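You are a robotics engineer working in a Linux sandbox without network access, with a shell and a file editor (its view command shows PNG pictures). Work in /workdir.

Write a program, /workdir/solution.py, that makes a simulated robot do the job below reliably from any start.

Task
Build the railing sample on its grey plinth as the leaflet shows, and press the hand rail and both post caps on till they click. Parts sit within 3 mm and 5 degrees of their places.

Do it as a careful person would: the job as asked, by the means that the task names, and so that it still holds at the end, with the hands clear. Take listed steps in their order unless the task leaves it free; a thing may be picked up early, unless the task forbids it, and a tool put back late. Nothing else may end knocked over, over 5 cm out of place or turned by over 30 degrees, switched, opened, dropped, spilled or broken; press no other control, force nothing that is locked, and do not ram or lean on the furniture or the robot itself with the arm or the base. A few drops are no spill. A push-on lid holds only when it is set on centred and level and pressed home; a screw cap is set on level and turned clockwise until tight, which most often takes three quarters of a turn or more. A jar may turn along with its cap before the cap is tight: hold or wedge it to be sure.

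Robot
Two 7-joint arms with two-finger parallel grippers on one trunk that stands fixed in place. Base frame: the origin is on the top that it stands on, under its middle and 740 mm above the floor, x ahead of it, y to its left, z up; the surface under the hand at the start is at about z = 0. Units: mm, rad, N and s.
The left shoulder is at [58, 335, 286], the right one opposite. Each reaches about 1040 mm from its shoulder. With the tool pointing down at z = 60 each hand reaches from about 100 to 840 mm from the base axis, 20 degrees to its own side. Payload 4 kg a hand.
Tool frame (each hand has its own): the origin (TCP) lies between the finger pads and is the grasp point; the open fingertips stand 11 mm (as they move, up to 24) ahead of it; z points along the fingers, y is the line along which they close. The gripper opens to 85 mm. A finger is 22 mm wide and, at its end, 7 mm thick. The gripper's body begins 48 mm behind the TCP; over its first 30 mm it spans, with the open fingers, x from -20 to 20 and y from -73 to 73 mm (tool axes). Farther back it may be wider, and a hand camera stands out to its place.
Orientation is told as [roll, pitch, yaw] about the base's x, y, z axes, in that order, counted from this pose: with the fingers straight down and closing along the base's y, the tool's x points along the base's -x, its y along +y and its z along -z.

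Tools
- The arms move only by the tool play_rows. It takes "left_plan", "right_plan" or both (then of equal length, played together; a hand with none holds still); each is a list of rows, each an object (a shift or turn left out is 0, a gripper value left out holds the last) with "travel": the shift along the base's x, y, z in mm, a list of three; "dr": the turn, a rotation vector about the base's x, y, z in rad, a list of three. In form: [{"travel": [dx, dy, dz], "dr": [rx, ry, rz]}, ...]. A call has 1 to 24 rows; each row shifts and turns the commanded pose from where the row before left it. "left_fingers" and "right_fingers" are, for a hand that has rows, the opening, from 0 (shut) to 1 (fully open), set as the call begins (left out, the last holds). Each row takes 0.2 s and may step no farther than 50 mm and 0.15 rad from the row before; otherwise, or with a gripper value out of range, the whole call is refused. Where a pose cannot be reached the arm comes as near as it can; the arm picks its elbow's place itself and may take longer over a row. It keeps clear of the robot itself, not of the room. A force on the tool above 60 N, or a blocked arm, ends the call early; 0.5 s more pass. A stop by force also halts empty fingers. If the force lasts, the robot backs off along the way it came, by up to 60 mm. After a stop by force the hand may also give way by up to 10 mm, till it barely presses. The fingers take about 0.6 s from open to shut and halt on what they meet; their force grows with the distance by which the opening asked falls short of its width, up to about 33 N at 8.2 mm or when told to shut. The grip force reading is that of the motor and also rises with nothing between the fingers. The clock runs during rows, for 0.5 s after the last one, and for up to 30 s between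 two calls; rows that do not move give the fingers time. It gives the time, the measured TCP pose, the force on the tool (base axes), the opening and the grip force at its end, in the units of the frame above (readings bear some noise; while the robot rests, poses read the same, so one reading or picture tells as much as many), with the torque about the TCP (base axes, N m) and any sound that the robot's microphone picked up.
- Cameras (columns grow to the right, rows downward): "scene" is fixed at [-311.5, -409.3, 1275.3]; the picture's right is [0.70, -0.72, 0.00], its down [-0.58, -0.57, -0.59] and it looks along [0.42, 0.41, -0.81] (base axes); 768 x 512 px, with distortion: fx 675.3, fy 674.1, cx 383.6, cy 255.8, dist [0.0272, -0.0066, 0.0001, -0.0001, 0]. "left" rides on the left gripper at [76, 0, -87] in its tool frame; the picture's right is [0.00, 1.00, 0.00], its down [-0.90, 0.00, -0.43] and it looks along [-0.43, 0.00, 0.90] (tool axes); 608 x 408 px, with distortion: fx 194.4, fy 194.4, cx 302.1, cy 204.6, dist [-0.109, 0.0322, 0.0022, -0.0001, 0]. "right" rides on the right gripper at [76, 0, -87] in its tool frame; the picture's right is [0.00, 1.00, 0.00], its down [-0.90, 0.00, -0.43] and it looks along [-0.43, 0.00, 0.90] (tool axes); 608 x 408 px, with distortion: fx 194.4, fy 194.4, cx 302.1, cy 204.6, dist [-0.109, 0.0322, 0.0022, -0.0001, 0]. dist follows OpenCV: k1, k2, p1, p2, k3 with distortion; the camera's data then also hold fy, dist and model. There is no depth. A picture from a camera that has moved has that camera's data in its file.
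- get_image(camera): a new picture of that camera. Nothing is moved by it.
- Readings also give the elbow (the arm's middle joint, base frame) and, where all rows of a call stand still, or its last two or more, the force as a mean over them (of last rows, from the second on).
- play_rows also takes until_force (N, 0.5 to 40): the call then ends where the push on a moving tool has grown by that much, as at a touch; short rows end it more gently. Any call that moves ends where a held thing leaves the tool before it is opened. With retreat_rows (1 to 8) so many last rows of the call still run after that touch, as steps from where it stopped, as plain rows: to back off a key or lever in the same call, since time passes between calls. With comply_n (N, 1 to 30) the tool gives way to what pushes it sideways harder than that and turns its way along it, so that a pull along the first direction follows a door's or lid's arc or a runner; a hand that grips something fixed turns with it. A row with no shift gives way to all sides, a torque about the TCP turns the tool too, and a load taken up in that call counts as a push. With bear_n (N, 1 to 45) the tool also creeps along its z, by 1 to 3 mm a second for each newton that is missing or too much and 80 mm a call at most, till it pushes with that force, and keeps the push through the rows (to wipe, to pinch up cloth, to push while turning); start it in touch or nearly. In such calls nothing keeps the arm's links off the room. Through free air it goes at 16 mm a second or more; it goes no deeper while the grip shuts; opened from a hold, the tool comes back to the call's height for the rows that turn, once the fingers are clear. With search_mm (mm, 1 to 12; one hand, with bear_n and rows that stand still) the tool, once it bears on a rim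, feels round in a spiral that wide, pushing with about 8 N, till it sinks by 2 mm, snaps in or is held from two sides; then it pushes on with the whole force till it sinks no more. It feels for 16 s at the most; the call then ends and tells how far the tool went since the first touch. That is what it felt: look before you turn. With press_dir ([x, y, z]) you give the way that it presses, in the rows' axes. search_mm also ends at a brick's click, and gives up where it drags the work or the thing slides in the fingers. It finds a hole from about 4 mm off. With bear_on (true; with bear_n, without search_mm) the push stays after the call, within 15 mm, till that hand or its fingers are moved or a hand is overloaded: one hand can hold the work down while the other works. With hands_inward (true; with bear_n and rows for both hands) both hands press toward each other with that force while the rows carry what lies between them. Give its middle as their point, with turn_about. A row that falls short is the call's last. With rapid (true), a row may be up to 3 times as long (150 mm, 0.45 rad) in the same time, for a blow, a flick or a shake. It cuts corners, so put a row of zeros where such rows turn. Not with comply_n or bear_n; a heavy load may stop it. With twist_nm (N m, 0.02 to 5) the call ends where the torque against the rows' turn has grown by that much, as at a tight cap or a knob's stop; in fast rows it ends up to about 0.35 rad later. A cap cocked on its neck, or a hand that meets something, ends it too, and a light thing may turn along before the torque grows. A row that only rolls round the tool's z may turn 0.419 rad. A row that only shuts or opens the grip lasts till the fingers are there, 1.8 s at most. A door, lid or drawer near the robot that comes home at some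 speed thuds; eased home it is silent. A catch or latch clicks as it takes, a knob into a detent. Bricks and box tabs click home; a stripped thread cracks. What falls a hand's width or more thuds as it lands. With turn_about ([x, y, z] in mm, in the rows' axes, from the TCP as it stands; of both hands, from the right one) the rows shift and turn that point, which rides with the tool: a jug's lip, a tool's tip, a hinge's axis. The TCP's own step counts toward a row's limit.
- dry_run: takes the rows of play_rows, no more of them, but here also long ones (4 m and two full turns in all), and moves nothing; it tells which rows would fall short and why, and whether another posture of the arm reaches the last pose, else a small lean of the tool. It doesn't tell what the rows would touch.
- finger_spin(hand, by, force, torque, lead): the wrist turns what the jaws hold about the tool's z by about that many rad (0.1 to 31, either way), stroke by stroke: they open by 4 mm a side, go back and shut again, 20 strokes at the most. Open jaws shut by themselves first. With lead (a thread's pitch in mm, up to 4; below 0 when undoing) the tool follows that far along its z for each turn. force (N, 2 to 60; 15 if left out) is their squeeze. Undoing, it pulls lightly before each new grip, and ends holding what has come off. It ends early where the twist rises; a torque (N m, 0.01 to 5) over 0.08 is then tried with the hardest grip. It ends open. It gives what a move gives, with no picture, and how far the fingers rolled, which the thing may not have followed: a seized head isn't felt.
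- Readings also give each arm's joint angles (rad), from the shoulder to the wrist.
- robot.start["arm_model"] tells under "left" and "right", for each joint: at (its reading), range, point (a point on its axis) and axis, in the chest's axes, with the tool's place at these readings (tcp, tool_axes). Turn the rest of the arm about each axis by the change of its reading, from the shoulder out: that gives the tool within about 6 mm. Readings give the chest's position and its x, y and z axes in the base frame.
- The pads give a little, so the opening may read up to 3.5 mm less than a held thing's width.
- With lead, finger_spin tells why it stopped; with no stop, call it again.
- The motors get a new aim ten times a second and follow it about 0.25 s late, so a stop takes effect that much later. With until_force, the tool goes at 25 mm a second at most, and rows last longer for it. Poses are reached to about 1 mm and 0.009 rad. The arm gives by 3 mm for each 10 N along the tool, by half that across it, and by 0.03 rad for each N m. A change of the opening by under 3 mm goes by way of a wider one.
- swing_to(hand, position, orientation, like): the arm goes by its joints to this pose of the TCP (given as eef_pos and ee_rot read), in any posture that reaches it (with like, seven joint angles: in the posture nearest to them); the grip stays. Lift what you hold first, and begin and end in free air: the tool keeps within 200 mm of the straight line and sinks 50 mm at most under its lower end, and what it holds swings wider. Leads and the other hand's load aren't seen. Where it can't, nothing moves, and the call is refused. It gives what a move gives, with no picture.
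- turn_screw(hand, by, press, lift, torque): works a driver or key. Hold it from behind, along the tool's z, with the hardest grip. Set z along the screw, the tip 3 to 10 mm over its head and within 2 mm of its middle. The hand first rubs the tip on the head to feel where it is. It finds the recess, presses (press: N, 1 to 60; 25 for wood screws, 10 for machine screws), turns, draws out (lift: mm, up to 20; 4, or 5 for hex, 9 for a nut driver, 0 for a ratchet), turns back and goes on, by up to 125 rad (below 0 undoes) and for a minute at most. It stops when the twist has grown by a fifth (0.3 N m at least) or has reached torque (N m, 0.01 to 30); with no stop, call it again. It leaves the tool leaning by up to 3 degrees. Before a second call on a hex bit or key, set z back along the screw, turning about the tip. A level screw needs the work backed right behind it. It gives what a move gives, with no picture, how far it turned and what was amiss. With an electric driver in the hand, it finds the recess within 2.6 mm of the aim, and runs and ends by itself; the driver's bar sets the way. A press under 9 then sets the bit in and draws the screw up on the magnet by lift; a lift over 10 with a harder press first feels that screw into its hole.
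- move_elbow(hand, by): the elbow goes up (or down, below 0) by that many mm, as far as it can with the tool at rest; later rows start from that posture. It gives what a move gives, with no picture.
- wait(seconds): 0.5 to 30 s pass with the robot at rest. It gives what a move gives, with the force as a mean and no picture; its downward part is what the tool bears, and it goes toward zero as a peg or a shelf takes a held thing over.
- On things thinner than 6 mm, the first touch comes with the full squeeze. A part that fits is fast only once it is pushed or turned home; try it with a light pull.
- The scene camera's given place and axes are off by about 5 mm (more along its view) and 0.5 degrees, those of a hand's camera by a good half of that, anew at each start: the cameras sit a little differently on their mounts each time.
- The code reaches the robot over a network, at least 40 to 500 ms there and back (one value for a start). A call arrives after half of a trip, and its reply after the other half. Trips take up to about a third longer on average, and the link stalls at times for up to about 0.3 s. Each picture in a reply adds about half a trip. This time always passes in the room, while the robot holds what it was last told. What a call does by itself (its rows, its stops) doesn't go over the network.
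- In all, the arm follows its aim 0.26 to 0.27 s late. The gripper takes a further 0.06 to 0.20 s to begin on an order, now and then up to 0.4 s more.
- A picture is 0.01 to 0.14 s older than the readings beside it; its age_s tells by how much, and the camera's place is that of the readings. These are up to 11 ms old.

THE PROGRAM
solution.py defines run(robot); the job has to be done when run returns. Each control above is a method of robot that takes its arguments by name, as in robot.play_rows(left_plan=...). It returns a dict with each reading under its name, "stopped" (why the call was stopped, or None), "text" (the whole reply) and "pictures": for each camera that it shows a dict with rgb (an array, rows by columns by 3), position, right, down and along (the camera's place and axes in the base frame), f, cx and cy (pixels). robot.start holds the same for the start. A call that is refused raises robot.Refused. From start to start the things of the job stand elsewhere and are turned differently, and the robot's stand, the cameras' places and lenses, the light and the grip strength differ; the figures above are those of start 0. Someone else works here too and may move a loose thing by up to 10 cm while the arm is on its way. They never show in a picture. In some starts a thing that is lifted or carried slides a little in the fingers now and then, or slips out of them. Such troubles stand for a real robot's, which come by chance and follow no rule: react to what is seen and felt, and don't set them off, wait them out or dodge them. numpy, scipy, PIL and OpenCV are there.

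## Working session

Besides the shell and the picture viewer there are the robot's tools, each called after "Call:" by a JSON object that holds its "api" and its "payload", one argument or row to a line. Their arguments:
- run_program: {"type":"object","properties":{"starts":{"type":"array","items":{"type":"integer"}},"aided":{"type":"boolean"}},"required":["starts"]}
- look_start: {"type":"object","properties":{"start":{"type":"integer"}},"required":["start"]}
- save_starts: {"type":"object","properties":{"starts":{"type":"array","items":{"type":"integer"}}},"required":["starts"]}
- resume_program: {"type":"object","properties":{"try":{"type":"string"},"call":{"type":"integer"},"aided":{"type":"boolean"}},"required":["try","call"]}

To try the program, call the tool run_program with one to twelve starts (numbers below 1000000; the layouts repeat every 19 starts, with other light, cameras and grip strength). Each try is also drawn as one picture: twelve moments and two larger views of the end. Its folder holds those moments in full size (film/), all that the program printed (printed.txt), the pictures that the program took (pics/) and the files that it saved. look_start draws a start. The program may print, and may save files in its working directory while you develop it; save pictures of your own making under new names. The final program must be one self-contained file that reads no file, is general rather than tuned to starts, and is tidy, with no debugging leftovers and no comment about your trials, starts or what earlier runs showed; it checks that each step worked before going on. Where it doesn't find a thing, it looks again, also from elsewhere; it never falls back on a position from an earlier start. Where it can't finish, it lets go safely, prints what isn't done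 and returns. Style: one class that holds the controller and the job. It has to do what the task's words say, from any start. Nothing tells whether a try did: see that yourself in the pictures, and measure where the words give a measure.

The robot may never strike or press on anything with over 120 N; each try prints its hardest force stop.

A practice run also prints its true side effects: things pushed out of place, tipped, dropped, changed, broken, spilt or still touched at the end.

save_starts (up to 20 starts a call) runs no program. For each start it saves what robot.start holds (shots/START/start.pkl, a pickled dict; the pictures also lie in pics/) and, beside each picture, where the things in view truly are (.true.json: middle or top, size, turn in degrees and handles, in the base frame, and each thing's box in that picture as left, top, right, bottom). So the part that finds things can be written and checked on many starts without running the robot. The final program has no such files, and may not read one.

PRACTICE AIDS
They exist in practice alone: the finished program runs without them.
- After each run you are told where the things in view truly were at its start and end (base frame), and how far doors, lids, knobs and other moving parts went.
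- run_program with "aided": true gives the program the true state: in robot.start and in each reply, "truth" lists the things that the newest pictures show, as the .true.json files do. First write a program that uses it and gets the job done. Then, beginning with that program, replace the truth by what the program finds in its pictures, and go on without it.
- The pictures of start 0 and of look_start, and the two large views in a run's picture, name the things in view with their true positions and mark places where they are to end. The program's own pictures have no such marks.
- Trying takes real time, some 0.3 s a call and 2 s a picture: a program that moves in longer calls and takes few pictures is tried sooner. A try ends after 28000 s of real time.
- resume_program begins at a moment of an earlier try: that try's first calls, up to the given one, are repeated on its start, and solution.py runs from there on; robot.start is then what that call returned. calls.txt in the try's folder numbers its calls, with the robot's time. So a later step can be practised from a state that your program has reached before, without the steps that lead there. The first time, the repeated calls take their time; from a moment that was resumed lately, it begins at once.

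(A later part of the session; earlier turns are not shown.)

```bash
cd /workdir && ls && wc -l src/*.py && cat src/a_head.py src/b_shapes.py
```

```text
__pycache__
base.py
build.py
core.py
devshapes.py
dv.py
ex.py
ex2.py
geo.py
kin0.py
m1.pkl
m1.py
m2.pkl
m2.py
m3.py
m4.pkl
m4.py
mont.py
pics
runs
shots
solution.py
src
src_old
src_v2
start0
t1.py
t10.py
t11.py
t2.py
t3.py
t4.py
t5.py
t6.py
t7.py
t8.py
t9.py
v
x_dev.py
x_noise.py
x_survey.py
x_t.py
   89 src/a_head.py
  261 src/b_shapes.py
  147 src/c_vision.py
  181 src/d_find.py
  172 src/e_arm.py
  215 src/f_motion.py
  200 src/g_seeing.py
  171 src/h_plan.py
  192 src/i_handle.py
 1628 total
"""Build the railing sample on its plinth, in the order of the leaflet.

Every part is described by a small edge model.  The hand cameras find the parts by fitting these
models to their pictures; the arms then set them on with guarded, force-checked moves.
Lengths are in mm, angles in rad, forces in N, and poses are 4 x 4 matrices in the base frame.
"""
import functools
import heapq
import itertools
import math
from types import SimpleNamespace

import cv2
import numpy as np
from scipy import ndimage
from scipy.spatial.transform import Rotation

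UP = np.array([0.0, 0.0, 1.0])
DOWN_AXES = np.diag([-1.0, 1.0, -1.0])
CORNERS = np.array(list(itertools.product((-1, 1), repeat=3)))
NO_BOXES = np.zeros((0, 15))
HANDS = ("left", "right")
OPEN = 85.0
CELL = 2.5  # the grid on which the table is searched
MARGIN = 15.0  # the gap that a moving hand keeps to everything else

# The kit's measures: heights over the table for the plinth, over its own foot for a sleeve.
PLINTH_TOP, POST_FOOT, PIN_TOP, STUB_TOP = 28.0, 32.0, 38.0, 125.5
LOWER_SHELF, UPPER_SHELF, SLEEVE_TOP, RACK_FLOOR = 20.0, 136.0, 190.0, 8.0
POST_X, PIN_X, HOLE_PITCH, RACK_PITCH = 150.0, 55.0, 30.8, 36.0

# How far a pose may be off in a fit: three deviations of shift and three of turn.
ON_TABLE = np.array([20, 20, 0.01, 1e-4, 1e-4, 0.3])


class Trouble(Exception):
    """A step did not go as it should."""


# ---------------------------------------------------------------------------- poses

def unit(v):
    return v / (np.linalg.norm(v, axis=-1, keepdims=True) + 1e-12)


def turn(rotvec):
    return cv2.Rodrigues(np.asarray(rotvec, float))[0]


def turn_between(a, b):
    """The rotation vector, in the outer frame, that turns pose a to pose b."""
    return Rotation.from_matrix(b[:3, :3] @ a[:3, :3].T).as_rotvec()


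def pose(place=(0, 0, 0), axes=None, yaw=0.0):
    out = np.eye(4)
    out[:3, :3] = turn(UP * yaw) if axes is None else axes
    out[:3, 3] = place
    return out


def inverse(p):
    return pose(-p[:3, :3].T @ p[:3, 3], p[:3, :3].T)


def apply(p, points):
    return np.asarray(points, float) @ p[:3, :3].T + p[:3, 3]


def nudged(p, shift=(0, 0, 0), rotvec=(0, 0, 0)):
    """The pose shifted, and turned about its own origin, along the outer frame's axes."""
    return pose(p[:3, 3] + shift, turn(rotvec) @ p[:3, :3])


def raised(p, by):
    return nudged(p, UP * by)


def distance(a, b):
    return math.dist(a[:3, 3], b[:3, 3])


def yaw_of(p):
    return math.atan2(p[1, 0], p[0, 0])


def wrap(angle, period=2 * math.pi):
    return (angle + period / 2) % period - period / 2


# ---------------------------------------------------------------------------- models of the parts

def loft(levels, at=(0, 0), sides=4, hole=False, rings=None, upright=True):
    """Edges of an upright solid, or hole, given by its levels (z, half length, half width).

    An edge is (start, end, normal of one face, normal of the other, whether the surface is smooth there).
    """
    angles = (np.arange(sides) + 0.5) * 2 * math.pi / sides
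    corners = np.c_[np.cos(angles), np.sin(angles)] * (math.sqrt(2) if sides == 4 else 1)
    loops = [np.c_[corners * (hx, hy) + at, np.full(sides, z)] for z, hx, hy in levels]
    walls = [unit(np.cross(np.roll(a, -1, 0) - a, b - a)) * (-1 if hole else 1) for a, b in zip(loops, loops[1:])]
    faces = [np.tile(-UP, (sides, 1))] + walls + [np.tile(UP, (sides, 1))]
    edges = [(loops[k][i], loops[k][(i + 1) % sides], faces[k][i], faces[k + 1][i], False)
             for k in (range(len(loops)) if rings is None else rings) for i in range(sides)]
    if upright and not hole:
        edges += [(loops[k][i], loops[k + 1][i], wall[i - 1], wall[i], sides > 4)
                  for k, wall in enumerate(walls) for i in range(sides)]
    return edges


def slab(z0, z1, hx, hy=None, at=(0, 0)):
    """A box as a row of middle, half sizes and axes."""
    return [at[0], at[1], (z0 + z1) / 2, hx, hx if hy is None else hy, (z1 - z0) / 2, 1, 0, 0, 0, 1, 0, 0, 0, 1]


def placed(boxes, at):
    boxes = np.asarray(boxes, float)
    return np.c_[apply(at, boxes[:, :3]), boxes[:, 3:6], (at[:3, :3] @ boxes[:, 6:].reshape(-1, 3, 3)).reshape(-1, 9)]


def grown(boxes, by):
    return boxes + np.r_[0, 0, 0, by, by, by, np.zeros(9)]


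def block(z0, z1, hx, hy=None, **more):
    hy = hx if hy is None else hy
    return loft([(z0, hx, hy), (z1, hx, hy)], **more)


def bore(z0, z1, radius, x=0.0, rings=(1,)):
    return block(z0, z1, radius, at=(x, 0), sides=12, hole=True, rings=rings)


def tube_walls(height, outer, inner):
    mid, half = (outer + inner) / 2, (outer - inner) / 2
    return [slab(0, height, *sizes, at=at) for s in (-1, 1)
            for sizes, at in (((half, outer), (s * mid, 0)), ((outer, half), (0, s * mid)))]


def make_shape(edges, boxes, spacing, turns):
    """Points along the edges, the boxes that fill the part, and how many turns about z leave it alike."""
    points, tangents, normals, smooth, lengths = [], [], [], [], []
    for a, b, n1, n2, is_smooth in edges:
        length = np.linalg.norm(b - a)
        count = max(1, round(length / spacing))
        trim = min(1.0, length / 4)
        for s in trim + (np.arange(count) + 0.5) / count * (length - 2 * trim):
            points.append(a + (b - a) * s / length)
            tangents.append((b - a) / length)
            normals.append((n1, n2))
            smooth.append(is_smooth)
            lengths.append(length / count)
    boxes = np.array(boxes, float)
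    inner = np.vstack([box[:3] + CORNERS / 2 * box[3:6] @ box[6:].reshape(3, 3).T for box in boxes])
    return SimpleNamespace(points=np.array(points), tangents=np.array(tangents), normals=np.array(normals),
                           smooth=np.array(smooth), lengths=np.array(lengths), boxes=boxes, inner=inner, turns=turns)


def plinth_shape():
    edges, boxes = block(0, PLINTH_TOP, 199.4, 49.4), [slab(0, PLINTH_TOP, 199.4, 49.4)]
    for side in (-1, 1):
        post, pin = (side * POST_X, 0), (side * PIN_X, 0)
        edges += loft([(POST_FOOT, 17.3, 17.3), (119.4, 17.3, 17.3), (STUB_TOP, 13.6, 13.6)], at=post)
        edges += block(PLINTH_TOP, POST_FOOT, 20.8, at=post, upright=False)
        edges += loft([(PLINTH_TOP, 3.5, 3.5), (PIN_TOP - 2, 3.5, 3.5), (PIN_TOP, 1.9, 1.9)], at=pin, sides=12)
        boxes += [slab(PLINTH_TOP, 119.4, 17.3, at=post), slab(119.4, STUB_TOP, 13.6, at=post),
                  slab(PLINTH_TOP, PIN_TOP, 2.4, at=pin)]
    return make_shape(edges, boxes, 6, 2)


def sleeve_shape():
    edges = block(0, SLEEVE_TOP, 21.9) + block(0, SLEEVE_TOP, 18.15, hole=True, rings=(1,))
    boxes = tube_walls(SLEEVE_TOP, 21.9, 18.15)
    for shelf in (LOWER_SHELF, UPPER_SHELF):
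        edges += block(shelf - 4, shelf + 12, 7, 18, at=(29, 0), rings=(0,))
        boxes += [slab(shelf - 4, shelf, 7, 18, at=(29, 0))]
        boxes += [slab(shelf, shelf + 12, 7, 1.2, at=(29, side * 16.8)) for side in (-1, 1)]
    return make_shape(edges, boxes, 5, 1)


def rail_shape(height):
    holes = [edge for k in range(-3, 4) for edge in bore(0, height, 7.7, k * HOLE_PITCH)]
    return make_shape(block(0, height, 127, 14) + holes, [slab(0, height, 127, 14)], 6, 2)


def part_shapes():
    card = pose((0, 0, 135), turn((0, -math.pi / 3, 0)))
    card_edges = [(apply(card, a), apply(card, b), card[:3, :3] @ n1, card[:3, :3] @ n2, False)
                  for a, b, n1, n2, _ in block(-2, 0, 150, 210, rings=(1,), upright=False)]
    return {
        "plinth": plinth_shape(),
        "leaflet": make_shape(card_edges, placed([slab(-160, 0, 150, 210)], card), 12, 1),
        "rack": make_shape(block(0, 30, 128.2, 25.6), [slab(0, 30, 128.2, 25.6)], 6, 2),
        "sleeve": sleeve_shape(),
        "bottom rail": rail_shape(27),
        "top rail": rail_shape(18),
        "hand rail": make_shape(block(14, 21.2, 126, 21) + block(0, 14, 112, 17.5, rings=(0,)),
                                [slab(14, 21.2, 126, 21), slab(0, 14, 112, 17.5)], 6, 2),
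        "light": make_shape(block(0, 13.2, 17.2, rings=(0,)) + block(13.2, 33.6, 21.8) + block(33.6, 40.5, 12.3),
                            [slab(0, 13.2, 17.2), slab(13.2, 33.6, 21.8), slab(33.6, 40.5, 12.3)], 4, 4),
        "cap": make_shape(loft([(0, 26.9, 26.9), (13.5, 26.9, 26.9), (25.5, 4.2, 4.2)]),
                          [slab(0, 13.5, 26.9), slab(13.5, 19.5, 15), slab(19.5, 25.5, 4.2)], 4, 4),
        "skirt": make_shape(block(0, 18, 27.9) + block(0, 18, 22.9, hole=True), tube_walls(18, 27.9, 22.9), 4, 4),
        "block": make_shape(block(0, 24, 11) + bore(0, 24, 4.3, rings=(0, 1)), [slab(0, 24, 11)], 3, 4),
        "baluster": make_shape(loft([(0, 4.8, 4.8), (3, 6.9, 6.9), (123, 6.9, 6.9), (126, 4.8, 4.8)], sides=16),
                               [slab(0, 124, 6.4, 2.6), slab(0, 124, 2.6, 6.4), slab(0, 126, 4.8)], 6, 12),
    }


SHAPES = part_shapes()


def finger_reach(opening):
    """How far the fingertips stand ahead of the TCP."""
    return math.sqrt(57.5 ** 2 - (opening / 2 - 5.5) ** 2) - 33


def finger_boxes(opening):
    """The fingers and their links in the tool's frame."""
    tip, gap = finger_reach(opening), opening / 2
    boxes = [slab(-95, -46, 20, 62 + 11 * opening / 85)]
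    for back, front, thick, wide in ((14, 0, 8, 11), (28, 14, 11, 11), (38, 28, 17, 13), (tip + 46, 38, 31, 19)):
        boxes += [slab(tip - back, tip - front, wide, thick / 2, at=(0, s * (gap + thick / 2))) for s in (-1, 1)]
    return np.array(boxes)


# How many there are of each, and its colour in a picture in which the table reads 100, 100, 100.
KIT = {"plinth": (1, (133, 112, 117)), "leaflet": (1, (195, 166, 176)), "hand rail": (1, (83, 52, 43)),
       "bottom rail": (1, (164, 140, 147)), "top rail": (1, (101, 88, 93)), "rack": (1, (140, 101, 77)),
       "sleeve": (2, (150, 126, 126)), "light": (2, (123, 100, 89)), "skirt": (2, (172, 150, 160)),
       "cap": (2, (228, 195, 206)), "block": (2, (196, 170, 182)), "baluster": (7, (45, 38, 38))}


def new_thing(kind, at):
    return SimpleNamespace(kind=kind, shape=SHAPES[kind], pose=at, doubt=ON_TABLE, doubt_axes=np.eye(3), built=False)


def changed(thing, **changes):
    return SimpleNamespace(**{**vars(thing), **changes})


def boxes_of(things):
    return np.vstack([NO_BOXES] + [placed(thing.shape.boxes, thing.pose) for thing in things])


def joined(things):
    """One thing made of all these, in the frame of the first."""
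    frames = [inverse(things[0].pose) @ thing.pose for thing in things]
    parts = [(apply(frame, shape.points), shape.tangents @ frame[:3, :3].T, shape.normals @ frame[:3, :3].T,
              shape.smooth, shape.lengths, placed(shape.boxes, frame), apply(frame, shape.inner))
             for frame, shape in zip(frames, (thing.shape for thing in things))]
    names = ("points", "tangents", "normals", "smooth", "lengths", "boxes", "inner")
    return changed(things[0], shape=SimpleNamespace(**dict(zip(names, map(np.concatenate, zip(*parts))))))


def corners_of(boxes):
    return boxes[:, None, :3] + CORNERS * boxes[:, None, 3:6] @ boxes[:, 6:].reshape(-1, 3, 3).transpose(0, 2, 1)


def heights_of(boxes):
    """The lowest and the highest point of the boxes."""
    heights = corners_of(boxes)[..., 2]
    return heights.min(), heights.max()


@functools.cache
def symmetries(kind):
    """The changes of a part's frame that leave the part as it is."""
    shape = SHAPES[kind]
    turns = [pose(yaw=k * 2 * math.pi / shape.turns) for k in range(shape.turns)]
    flip = pose(UP * heights_of(shape.boxes)[1], DOWN_AXES)
    return turns + [flip @ each for each in turns if kind in ("skirt", "block", "baluster")]


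@functools.cache
def fallen_poses(kind):
    """The other ways than upright in which a part can come to rest, each over the origin."""
    quarter, out = math.pi / 2, []
    tilts = {"sleeve": [(quarter, 0), (-quarter, 0), (0, quarter), (0, -quarter)], "baluster": [(0, quarter)],
             "block": [(0, quarter)], "light": [(0, quarter), (0, math.pi)]}
    for tilt in tilts.get(kind, []):
        axes = turn((*tilt, 0))
        points = SHAPES[kind].points @ axes.T
        out.append(pose(np.r_[-(points.min(0) + points.max(0))[:2] / 2, -points[:, 2].min()], axes))
    return out


# How each part is held: the width between the fingers, and how low on the part the fingertips may reach.
HOLDS = {"skirt": (56, 4), "block": (22, 8), "sleeve": (44, 158), "bottom rail": (28, 7), "baluster": (14, 104),
         "top rail": (28, 3), "hand rail": (42, 5), "light": (44, 16), "cap": (54, 2.5)}

# The leaflet's steps: the part, what it is set on, its seats there (x, z, yaw), and the heights over
# a seat at which it has to find its way into, onto or between something.
STEPS = [("skirt", "plinth", [(-POST_X, PLINTH_TOP, 0), (POST_X, PLINTH_TOP, 0)], (98, 4)),
         ("block", "plinth", [(-PIN_X, PLINTH_TOP, 0), (PIN_X, PLINTH_TOP, 0)], (10,)),
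         ("sleeve", "plinth", [(-POST_X, POST_FOOT, 0), (POST_X, POST_FOOT, math.pi)], (94, 14)),
         ("bottom rail", "plinth", [(0, POST_FOOT + LOWER_SHELF, 0)], (12,)),
         ("baluster", "bottom rail", [(k * HOLE_PITCH, 5, 0) for k in range(-3, 4)], (22,)),
         ("top rail", "plinth", [(0, POST_FOOT + UPPER_SHELF, 0)], (54, 15)),
         ("hand rail", "top rail", [(0, 4, 0)], (36, 14)),
         ("light", "sleeve", [(0, SLEEVE_TOP - 13.2, 0)], (13,)),
         ("cap", "light", [(0, 33.6, 0)], (8,))]
SNAPPING = ("hand rail", "cap")


def grasp_pose(kind, pitch, offset):
    """The tool's pose in the part's frame, pitched about the line on which the fingers close."""
    width, lowest = HOLDS[kind]
    axes = turn((0, pitch, 0)) @ DOWN_AXES
    tip = np.array([offset + 6 * axes[0, 2], 0, lowest + 11 * abs(math.sin(pitch))])
    return pose(tip - finger_reach(width - 2) * axes[:, 2], axes)


@functools.cache
def grasps_of(kind, upright):
    """The ways to hold a part, as (cost, grasp); a positive pitch raises the camera's side."""
    styles = [(pitch, 0) for pitch in (0, 0.2, 0.4, 0.6, 0.8)]
    if kind == "skirt":
        styles += [(0.5, 16), (0.6, 12), (0.7, 7)]
    if "rail" in kind:
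        styles += [(pitch, offset) for pitch in (0, 0.3) for offset in (-50, -25, 25, 50)]
    elif not upright:
        styles = [(pitch, max(0, 6 * math.sin(pitch) + 11 * abs(math.cos(pitch)) + 2.6 - HOLDS[kind][0] / 2))
                  for pitch in np.arange(0.4, 2.8, 0.195)]
    styles = {(pitch * (6 - side) + abs(offset) / 20, side * pitch, side * offset)
              for pitch, offset in styles for side in (1, -1)}
    return [(cost, pose(yaw=quarter * math.pi / 2) @ grasp_pose(kind, pitch, offset))
            for cost, pitch, offset in sorted(styles) for quarter in range(0, 4, 2 if "rail" in kind else 1)]


def new_seat(kind, host, offset, entries, final):
    """A place for a part, with its ways in as (height, yaw): the bottom rail turns in under the upper brackets."""
    ways = [[(entries[0] + 18, 0)]]
    if final and kind == "bottom rail":
        ways = [[(185, yaw), (20, yaw), (20, 0)] for yaw in (0.4, -0.4)]
    return SimpleNamespace(host=host, offset=offset, pose=host.pose @ offset, entries=entries, ways=ways, final=final)


def over_seat(seat, height, yaw=0.0):
    return nudged(seat.pose, UP * height, UP * yaw)


def poses_between(poses, step):
    """Poses along the straight lines that join these."""
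    out = [poses[0]]
    for a, b in zip(poses, poses[1:]):
        shift, spin = b[:3, 3] - a[:3, 3], turn_between(a, b)
        count = int(max(np.linalg.norm(shift), 150 * np.linalg.norm(spin)) / step) + 1
        out += [nudged(a, shift * k / count, spin * k / count) for k in range(1, count + 1)]
    return out
```

```bash
cd /workdir && cat src/f_motion.py src/g_seeing.py
```

```text
class RailingBuilder:
    """Drives the two arms, keeps track of the parts and builds the railing."""

    def __init__(self, robot):
        self.robot = robot
        self.state = dict(robot.start)
        chest = np.array(robot.start["chest position"])
        self.shoulder = {hand: np.r_[robot.start["arm_model"][hand]["point"][0][:2], 0] + chest for hand in HANDS}
        self.base = {hand: np.vstack([column(*self.shoulder[hand][:2], 0, 200, 50),
                                      column(*self.shoulder[hand][:2], 200, 340, 60)]) for hand in HANDS}
        self.aim = {hand: self.tool(hand) for hand in HANDS}
        self.opening = dict.fromkeys(HANDS, OPEN)
        self.parked = dict.fromkeys(HANDS, False)
        self.hand = "right"  # the hand that moved last
        self.held = self.in_hand = self.gripped = None
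        self.clicks = 0
        self.things = []
        self.doubtful = []  # spots round which the table has to be looked over again
        self.failed = []  # tool poses at which a grasp or a swing came to nothing
        pictures = robot.start["pictures"]
        self.white = {name: table_colour(picture["rgb"]) for name, picture in pictures.items()}
        self.mounts = {hand: np.eye(4) for hand in HANDS}
        self.camera_seat = inverse(self.tool("left")) @ camera_pose(pictures["left"])
        self.views = [self.view_of(name, picture) for name, picture in pictures.items()]
        self.far_x, self.far_y = table_limits(self.views)
        self.room = np.array([slab(-100, 0, 2000), slab(0, 1500, 50, 2000, at=(self.far_x + 80, 0)),
                              slab(0, 1500, 2000, 50, at=(0, self.far_y + 50))])
        self.clutter = np.array([slab(0, 290, 2000)])

    # ------------------------------------------------------------------------ readings and plain moves

    def call(self, control, **arguments):
        """Use one of the robot's controls, take in its readings, and notice a click or a lost part."""
        reply = getattr(self.robot, control)(**arguments)
        self.state.update(reply)
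        self.clicks += "click" in reply["text"]
        if self.held is not None:
            thing, before = self.held, self.held.pose
            thing.pose = self.tool(self.hand) @ self.in_hand
            if self.state[self.hand + "_width"] < HOLDS[thing.kind][0] - 6 or "left the tool" in reply["text"]:
                self.held, self.aim[self.hand] = None, self.tool(self.hand)
                self.fingers(self.hand, HOLDS[thing.kind][0] + 5)
                self.lose(thing, before if control == "swing_to" else None)
                raise Trouble(f"the {thing.kind} slipped out of the fingers")
        return reply

    def tool(self, hand):
        axes = Rotation.from_euler("xyz", self.state[hand + "_ee_rot"]).as_matrix() @ DOWN_AXES
        return pose(self.state[hand + "_eef_pos"], axes)

    def angles(self, hand):
        return np.array(self.state[hand + "_joint angles"]) * JOINT_SIGNS[hand]

    def force(self, hand):
        return float(np.linalg.norm(self.state[hand + "_contact_force"]))

    def move(self, hand, goal, control, /, **arguments):
        """Make a move and keep track of the commanded pose; tell why the move stopped early, if it did."""
        self.hand, self.parked[hand] = hand, False
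        stopped = self.call(control, **arguments)["stopped"]
        self.aim[hand] = self.tool(hand) if stopped or distance(goal, self.tool(hand)) > 4 else goal
        return stopped

    def slide(self, hand, goal, step=25.0, **guard):
        """Move the tool on a straight line."""
        shift, spin = goal[:3, 3] - self.aim[hand][:3, 3], turn_between(self.aim[hand], goal)
        count = min(24, int(max(np.linalg.norm(shift), np.linalg.norm(spin) * 200) / step) + 1)
        rows = [{"travel": (shift / count).tolist(), "dr": (spin / count).tolist()}] * count
        return self.move(hand, goal, "play_rows", **{hand + "_plan": rows}, **guard)

    def follow(self, hand, tools):
        """Move the tool gently through these poses."""
        tools = poses_between([self.aim[hand]] + tools, 15)
        for first in range(1, len(tools), 24):
            part = [self.aim[hand]] + tools[first:first + 24]
            rows = [{"travel": (b - a)[:3, 3].tolist(), "dr": turn_between(a, b).tolist()}
                    for a, b in zip(part, part[1:])]
            if self.move(hand, part[-1], "play_rows", **{hand + "_plan": rows}) or self.aim[hand] is not part[-1]:
                self.doubtful.append(self.tool(hand)[:2, 3])
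                raise Trouble(f"the {hand} arm was held up on its way")

    def settle(self, hand, goal):
        """Move the tool to a pose in free air and take up what it falls short."""
        for _ in range(3):
            self.follow(hand, [goal])
            here = self.tool(hand)
            if math.dist(goal[:2, 3], here[:2, 3]) < 0.8 and np.linalg.norm(turn_between(here, goal)) < 0.005:
                return
            self.aim[hand] = here

    def fingers(self, hand, opening):
        """Open or shut the fingers and tell how wide they end."""
        self.call("play_rows", **{hand + "_plan": [{}], hand + "_fingers": min(opening / OPEN, 1.0)})
        self.opening[hand] = max(opening, self.state[hand + "_width"])
        return self.state[hand + "_width"]

    def swing(self, hand, angles):
        tool = arm_frames(self.shoulder[hand], angles)[2]
        orientation = Rotation.from_matrix(tool[:3, :3] @ DOWN_AXES).as_euler("xyz")
        if self.move(hand, tool, "swing_to", hand=hand, position=tool[:3, 3].tolist(),
                     orientation=orientation.tolist(), like=(angles * JOINT_SIGNS[hand]).tolist()):
            self.doubtful.append(self.tool(hand)[:2, 3])
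            raise Trouble(f"the {hand} arm met something on its way")

    # ------------------------------------------------------------------------ keeping clear

    def others(self, *but):
        return [thing for thing in self.things if not any(thing is skipped for skipped in but)]

    def all_of(self, kind):
        return [thing for thing in self.things if thing.kind == kind]

    def robot_boxes(self, hand):
        return np.vstack([self.base[hand], arm_boxes(self.shoulder[hand], self.angles(hand)),
                          placed(hand_boxes(self.opening[hand]), self.tool(hand))])

    def obstacles(self, hand, but=(), other_arm=True):
        """All that stands round this arm, less the held part and the things given."""
        other = other_hand(hand)
        return np.vstack([self.room, self.clutter, MAST, self.robot_boxes(other) if other_arm else self.base[other],
                          boxes_of(self.others(self.held, *but))])

    def carried(self, hand):
        """The boxes of the hand and of what it holds, in the tool's frame."""
        boxes = hand_boxes(self.opening[hand])
        if self.held is not None and hand == self.hand:
            return np.vstack([boxes, placed(self.held.shape.boxes, self.in_hand)])
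        return boxes

    def gap(self, hand, postures, carried, obstacles):
        """The smallest gap of hand, load and arm to the obstacles over these postures."""
        shoulder = self.shoulder[hand]
        hands = np.vstack([placed(carried, arm_frames(shoulder, angles)[2]) for angles in postures])
        arms = np.vstack([arm_boxes(shoulder, angles) for angles in postures])
        return min(clearance(hands, np.vstack([obstacles, self.base[hand]])), clearance(arms, obstacles) + MARGIN)

    def swing_gap(self, hand, start, end, carried, obstacles):
        """The gap along a swing; none at all if the tool would stray farther than a swing allows."""
        change = np.abs(end - start) @ [600, 650, 350, 450, 300, 310, 130]
        postures = np.linspace(start, end, int(change / 35) + 3)
        track = np.array([arm_frames(self.shoulder[hand], angles)[2][:3, 3] for angles in postures])
        stray = np.linalg.norm(track - np.linspace(track[0], track[-1], len(track)), axis=1).max()
        if stray > 170 or track[:, 2].min() < min(track[0, 2], track[-1, 2]) - 40:
            return -math.inf
        return self.gap(hand, postures, carried, obstacles)

    def route(self, hand, goal, refused=()):
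        """The quickest free chain of swings to these joint angles, by way of raised and upright poses."""
        start, shoulder = self.angles(hand), self.shoulder[hand]
        carried, obstacles = self.carried(hand), self.obstacles(hand)
        gaps = [self.gap(hand, [start], carried, obstacles), max(3, self.gap(hand, [goal], carried, obstacles))]
        ends = [min(MARGIN, 0.7 * gap, gap - 1) for gap in gaps]
        stops = [raised(arm_frames(shoulder, angles)[2], rise) for angles in (start, goal)
                 for rise in (60, 130, 210, 300)]
        nodes = [start, goal] + [arm_angles(shoulder, tool) for tool in stops]
        for share, radius, height in itertools.product((0, 0.33, 0.67, 1), (240, 400, 540), (280, 400)):
            between = start + share * (goal - start)
            for roll in {between[6], start[6], goal[6]}:
                nodes.append(upright_angles(shoulder, between[0], radius, height, roll))
        nodes = [node for node in nodes if node is not None]
        queue, before = [(0.0, 0.0, 0, 0)], {}
        while queue and 1 not in before:
            _, spent, node, last = heapq.heappop(queue)
            leg = np.array([nodes[last], nodes[node]])
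            needed = min(ends[0] if last == 0 else MARGIN, ends[1] if node == 1 else MARGIN)
            if node in before or any(np.abs(leg - other).max() < 0.3 for other in refused if node):
                continue
            if node and self.swing_gap(hand, *leg, carried, obstacles) < needed:
                continue
            before[node] = last
            for onward, angles in enumerate(nodes):
                cost = spent + np.abs(angles - nodes[node]).max() + 0.1 * np.abs(angles - nodes[node]).sum() + 0.5
                heapq.heappush(queue, (cost + np.abs(goal - angles).max() + 0.5 * (onward != 1), cost, onward, node))
        if 1 not in before:
            raise Trouble(f"the {hand} arm finds no free way")
        chain = [1]
        while before[chain[-1]]:
            chain.append(before[chain[-1]])
        return [nodes[node] for node in reversed(chain)]

    def travel(self, hand, goal):
        """Bring the arm to these joint angles through free air, by another way if one is refused."""
        refused = []
        while len(refused) < 5:
            for angles in self.route(hand, goal, refused):
                try:
                    self.swing(hand, angles)
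                except self.robot.Refused:
                    refused.append(np.array([self.angles(hand), angles]))
                    break
            else:
                return
        raise Trouble(f"the {hand} arm finds no free way")

    def parking(self, hand, keep_clear):
        """A raised posture out to the arm's own side, as far round as the wall and the other arm's work allow."""
        side = 1 if hand == "left" else -1
        obstacles = np.vstack([self.obstacles(hand, other_arm=False), keep_clear])
        for heading, (radius, height) in itertools.product(np.arange(1.3, -0.7, -0.1),
                                                           ((320, 400), (200, 450), (450, 400))):
            angles = upright_angles(self.shoulder[hand], side * heading, radius, height, self.angles(hand)[6])
            if self.gap(hand, [angles], self.carried(hand), obstacles) > 1.5 * MARGIN:
                return angles
        return None

    def park(self, hand, keep_clear=NO_BOXES):
        """Take an arm out of the other one's way."""
        if not self.parked[hand] or clearance(self.robot_boxes(hand)[6:], keep_clear) < MARGIN:
            angles = self.parking(hand, keep_clear)
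            if angles is None:
                raise Trouble(f"the {hand} arm cannot make room")
            self.travel(hand, angles)
            self.parked[hand] = True

    # ------------------------------------------------------------------------ looking

    def view_of(self, name, picture):
        """A picture with its colours scaled so that the table reads 100 in each, and all about its camera."""
        image = picture["rgb"] * (100 / self.white[name])
        table = image[::2, ::2][is_table(image[::2, ::2])]
        if len(table) > 1500:
            image *= 100 / np.median(table, axis=0)
        robot = [MAST] + [self.robot_boxes(hand) for hand in HANDS if hand != name]
        if name in HANDS:
            robot += [self.base[name], arm_boxes(self.shoulder[name], self.angles(name))[:1],
                      placed(finger_boxes(self.state[name + "_width"]), self.tool(name))]
        return SimpleNamespace(hand=name, camera=camera_pose(picture) @ self.mounts.get(name, np.eye(4)),
                               image=image.astype(np.float32), own_boxes=np.vstack(robot), dist=picture["dist"],
                               focal=np.array([picture["f"], picture["fy"]]),
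                               centre=np.array([picture["cx"], picture["cy"]]))

    def snap(self, camera):
        return self.view_of(camera, self.call("get_image", camera=camera)["pictures"][camera])

    def overlook(self, hand, spot, roll, height):
        """A free posture with the hand upright and its camera about over the spot."""
        shoulder, options = self.shoulder[hand], []
        for yaw, dx, dy in itertools.product(np.arange(12) * math.pi / 6, (0, -50, 50), (0, -50, 50, -100, 100)):
            tool = pose((spot[0] + dx, spot[1] + dy, height), turn(UP * yaw) @ DOWN_AXES)
            tool[:2, 3] -= (tool[:3, :3] @ self.camera_seat[:3, 3])[:2]
            angles = arm_angles(shoulder, tool)
            if angles is not None:
                options.append((math.hypot(dx, dy) + 50 * abs(angles[6] - roll), angles))
        carried, obstacles = self.carried(hand), self.obstacles(hand)
        for _, angles in sorted(options, key=lambda option: option[0]):
            if self.gap(hand, [angles], carried, obstacles) > MARGIN:
                return angles
        return None

    def sweep(self, middle, columns, height):
        """Take pictures from above, along two lines across the table round y = middle."""
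        left_end = min(middle + 480, self.far_y - 130)
        lines = np.arange(left_end, left_end - 1000, -230)
        views = []
        for hand in HANDS:
            mine = [y for y in lines if (y > -60) == (hand == "left")]
            if mine:
                self.park(other_hand(hand))
            mine = mine if hand == "right" else mine[::-1]
            for x, roll, ys in zip(columns, (1.3, -1.3), (mine, mine[::-1])):
                for y in ys:
                    angles = self.overlook(hand, (x, y), roll if hand == "left" else -roll, height)
                    if angles is not None:
                        self.travel(hand, angles)
                        views.append(self.snap(hand))
        return views

    def guesses(self, kind, maps_at, area, count, fallen):
        """Poses that a thing of this kind may have: upright on the table or, if it fell, lying anyhow."""
        shape, plinth = SHAPES[kind], self.all_of("plinth")
        floors = [(0, uncovered(area, grown(boxes_of(self.things), 6)))]
        if fallen and plinth:
            floors.append((PLINTH_TOP, ~uncovered(area, boxes_of(plinth))))
        rests = ([] if kind == "baluster" else [np.eye(4)]) + (fallen_poses(kind) if fallen else [])
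        for (level, free), rest in itertools.product(floors, rests):
            period = 2 * math.pi / shape.turns if rest[2, 2] ** 2 > 0.5 else math.pi * (1 + (kind != "baluster"))
            likes = 1 if kind != "sleeve" else 4 if rest[2, 2] > 0.5 else 2
            yaws = (-0.5, 0.5) if kind == "leaflet" else (0, period / likes)
            for place in likely_places(shape, raised(rest, level), maps_at, area, free, yaws, count):
                yield from (place @ pose(yaw=k * period / likes) @ raised(rest, level) for k in range(likes))
        for rack in self.all_of("rack") if kind == "baluster" else ():
            yield from (rack.pose @ pose((k * RACK_PITCH, 0, RACK_FLOOR)) for k in range(-3, 4))
        for seat in self.open_seats(kind) if fallen else ():
            yield from (over_seat(seat, height) for height in (0, seat.entries[-1]))

    def weigh(self, thing, views):
        """Fit a thing to the views that are nearest to it, and tell how well they bear it out."""
        near = sorted(views, key=lambda view: distance(view.camera, thing.pose))[:7]
        refine([thing], near, self.others(thing))
        return evidence(thing, near, self.others(thing))

    def find(self, kinds, views, area, least=0.45, fallen=False):
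        """Search the area for the missing things of these kinds, and add those that the views bear out."""
        for view in views:
            view.open = unblocked(view, boxes_of(self.things))
        maps_at = functools.cache(lambda z: plan_maps(views, area, z))
        for kind in [kind for kind in kinds if kind in self.missing()]:
            count = KIT[kind][0] - len(self.all_of(kind))
            things = [new_thing(kind, guess) for guess in self.guesses(kind, maps_at, area, count + 3, fallen)]
            proofs = [self.weigh(thing, views) for thing in things]
            for proof, thing in sorted(zip(proofs, things), key=lambda pair: -pair[0].merit):
                boxes = boxes_of([thing])
                apart = (clearance(boxes, np.vstack([boxes_of(self.things), MAST])) > -5
                         and all(distance(thing.pose, twin.pose) > 15 for twin in self.all_of(kind)))
                if kind in self.missing() and apart and proof.merit > least and proof.seen > 12:
                    self.things.append(thing)
                    self.clutter = self.clutter[[box[3] > 100 or clearance(box[None], boxes) > 5
                                                 for box in self.clutter]]

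    def calibrate(self, views, reaches=(4, 3, 2)):
        """Fit all that is known so far together with the cameras' seats on the hands."""
        if self.things:
            refine(self.things, views, reaches=reaches, mounts=self.mounts)

    def missing(self):
        return [kind for kind, (count, _) in KIT.items() if len(self.all_of(kind)) < count]

    def all_found(self):
        return set(self.missing()) <= {"leaflet"}

    def survey(self):
        """Look the table over until every part is found, then map whatever else stands on it."""
        for hand in HANDS:
            self.slide(hand, raised(self.tool(hand), max(1, 330 - self.tool(hand)[2, 3])))
        views, middle = [view for view in self.views if view.hand in HANDS], self.far_y - 500
        for columns, shift in (((200, 470), 0), ((120, 350), -115), ((280, 560), -230)):
            views += self.sweep(middle + shift, columns, 330)
            area = search_area((-60, middle + shift - 700), (self.far_x, self.far_y))
            self.find(["plinth", "leaflet"], views, area, least=0.3)
            self.calibrate(views, (10, 8, 6, 4, 3, 2))
            self.find(["hand rail", "bottom rail", "top rail", "rack", "light", "skirt", "cap", "block"], views, area)
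            self.calibrate(views)
            self.find(["sleeve"], views, area)
            if self.all_of("rack") and not self.all_of("baluster"):
                rack = self.all_of("rack")[0].pose
                self.things += [new_thing("baluster", rack @ pose((k * RACK_PITCH, 0, RACK_FLOOR))) for k in range(-3, 4)]
            self.calibrate(views)
            if self.all_found():
                break
        known = boxes_of(self.things)
        for view in views:
            view.open = unblocked(view, known)
        free = uncovered(area, grown(np.vstack([known, *self.base.values(), MAST[:3], self.room[1:]]), 12))
        self.clutter = np.vstack([clutter_boxes(views, area, free), slab(0, 290, 2000, 500, at=(0, area[1] - 500))])

    def lose(self, thing, since=None):
        """Strike a thing off the list, and note that it has to be looked for along its way."""
        self.things = self.others(thing)
        since = thing.pose if since is None else since
        self.doubtful += list(np.linspace(thing.pose[:2, 3], since[:2, 3], int(distance(thing.pose, since) / 60) + 1))

    def look_again(self):
        """Look the doubtful spots over, and then farther and farther round them, till all is accounted for."""
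        spots, views = np.array(self.doubtful), []
        grid = spots[0] + (np.mgrid[-8:8, -10:10].reshape(2, -1).T + 0.5) * 150
        grid = grid[(grid[:, 0] > -20) & (grid[:, 0] < self.far_x) & (grid[:, 1] < self.far_y - 40)]
        apart = np.linalg.norm(grid[:, None] - spots, axis=-1).min(1)
        for near, far in ((-1, 110), (110, 250), (250, 420)):
            stations = list(grid[(apart > near) & (apart <= far)])
            for hand in (self.hand, other_hand(self.hand)):
                views += self.visit(hand, stations)
            area = search_area(np.maximum(spots.min(0) - far - 60, (-60, -2000)),
                               np.minimum(spots.max(0) + far + 60, (self.far_x, self.far_y)))
            for thing in [thing for thing in self.things if not thing.built and thing.kind != "plinth"]:
                if np.linalg.norm(spots - thing.pose[:2, 3], axis=1).min() < far + 60:
                    before, proof = thing.pose, self.weigh(thing, views)
                    if proof.seen > 12 and proof.merit < 0.3:
                        self.things = self.others(thing)
                    elif proof.merit < 0.45:
                        thing.pose = before
            self.find(KIT, views, area, fallen=True)
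            if self.all_found():
                break
        self.doubtful = []

    def visit(self, hand, stations):
        """Take pictures from over those of the stations that suit this hand, and strike them off."""
        side, views = 1 if hand == "left" else -1, []
        todo = [spot for spot in stations if side * spot[1] > -220 and math.dist(spot, self.shoulder[hand][:2]) < 760]
        while todo:
            self.park(other_hand(hand))
            spot = min(todo, key=lambda spot: math.dist(spot, self.tool(hand)[:2, 3]))
            todo = [other for other in todo if other is not spot]
            angles = self.overlook(hand, spot, self.angles(hand)[6], 290)
            if angles is not None:
                self.travel(hand, angles)
                views.append(self.snap(hand))
                stations[:] = [other for other in stations if other is not spot]
        return views

    def fit(self, thing, view, doubt, others, axes=np.eye(3), reaches=(6, 4, 2.5, 2)):
        """The pose of a thing in a fresh view, or None if the view does not show it about where it should be."""
        shifts = [np.zeros(3)] + [side * 4 * axes[:, k] for k in range(3) if doubt[k] >= 4 for side in (-1, 1)]
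        best, highest = None, 0.4
        for shift in shifts:
            trial = changed(thing, pose=nudged(thing.pose, shift), doubt=np.array(doubt), doubt_axes=axes)
            refine([trial], [view], others, reaches)
            proof = evidence(trial, [view], others)
            merit = proof.support - proof.gaps - 0.04 * shift.any()
            if merit > highest and proof.seen > 4:
                best, highest = trial.pose, merit
        return best

    def follow_build(self, view):
        """See where the plinth stands now, with all that is built on it."""
        build = self.all_of("plinth") + [thing for thing in self.things if thing.built]
        found = self.fit(joined(build), view, (4, 4, 0.3, 0.001, 0.001, 0.02), self.others(*build))
        if found is None:
            self.doubtful.append(build[0].pose[:2, 3])
            raise Trouble("the plinth is not where it was")
        change = found @ inverse(build[0].pose)
        for thing in build:
            thing.pose = change @ thing.pose
```

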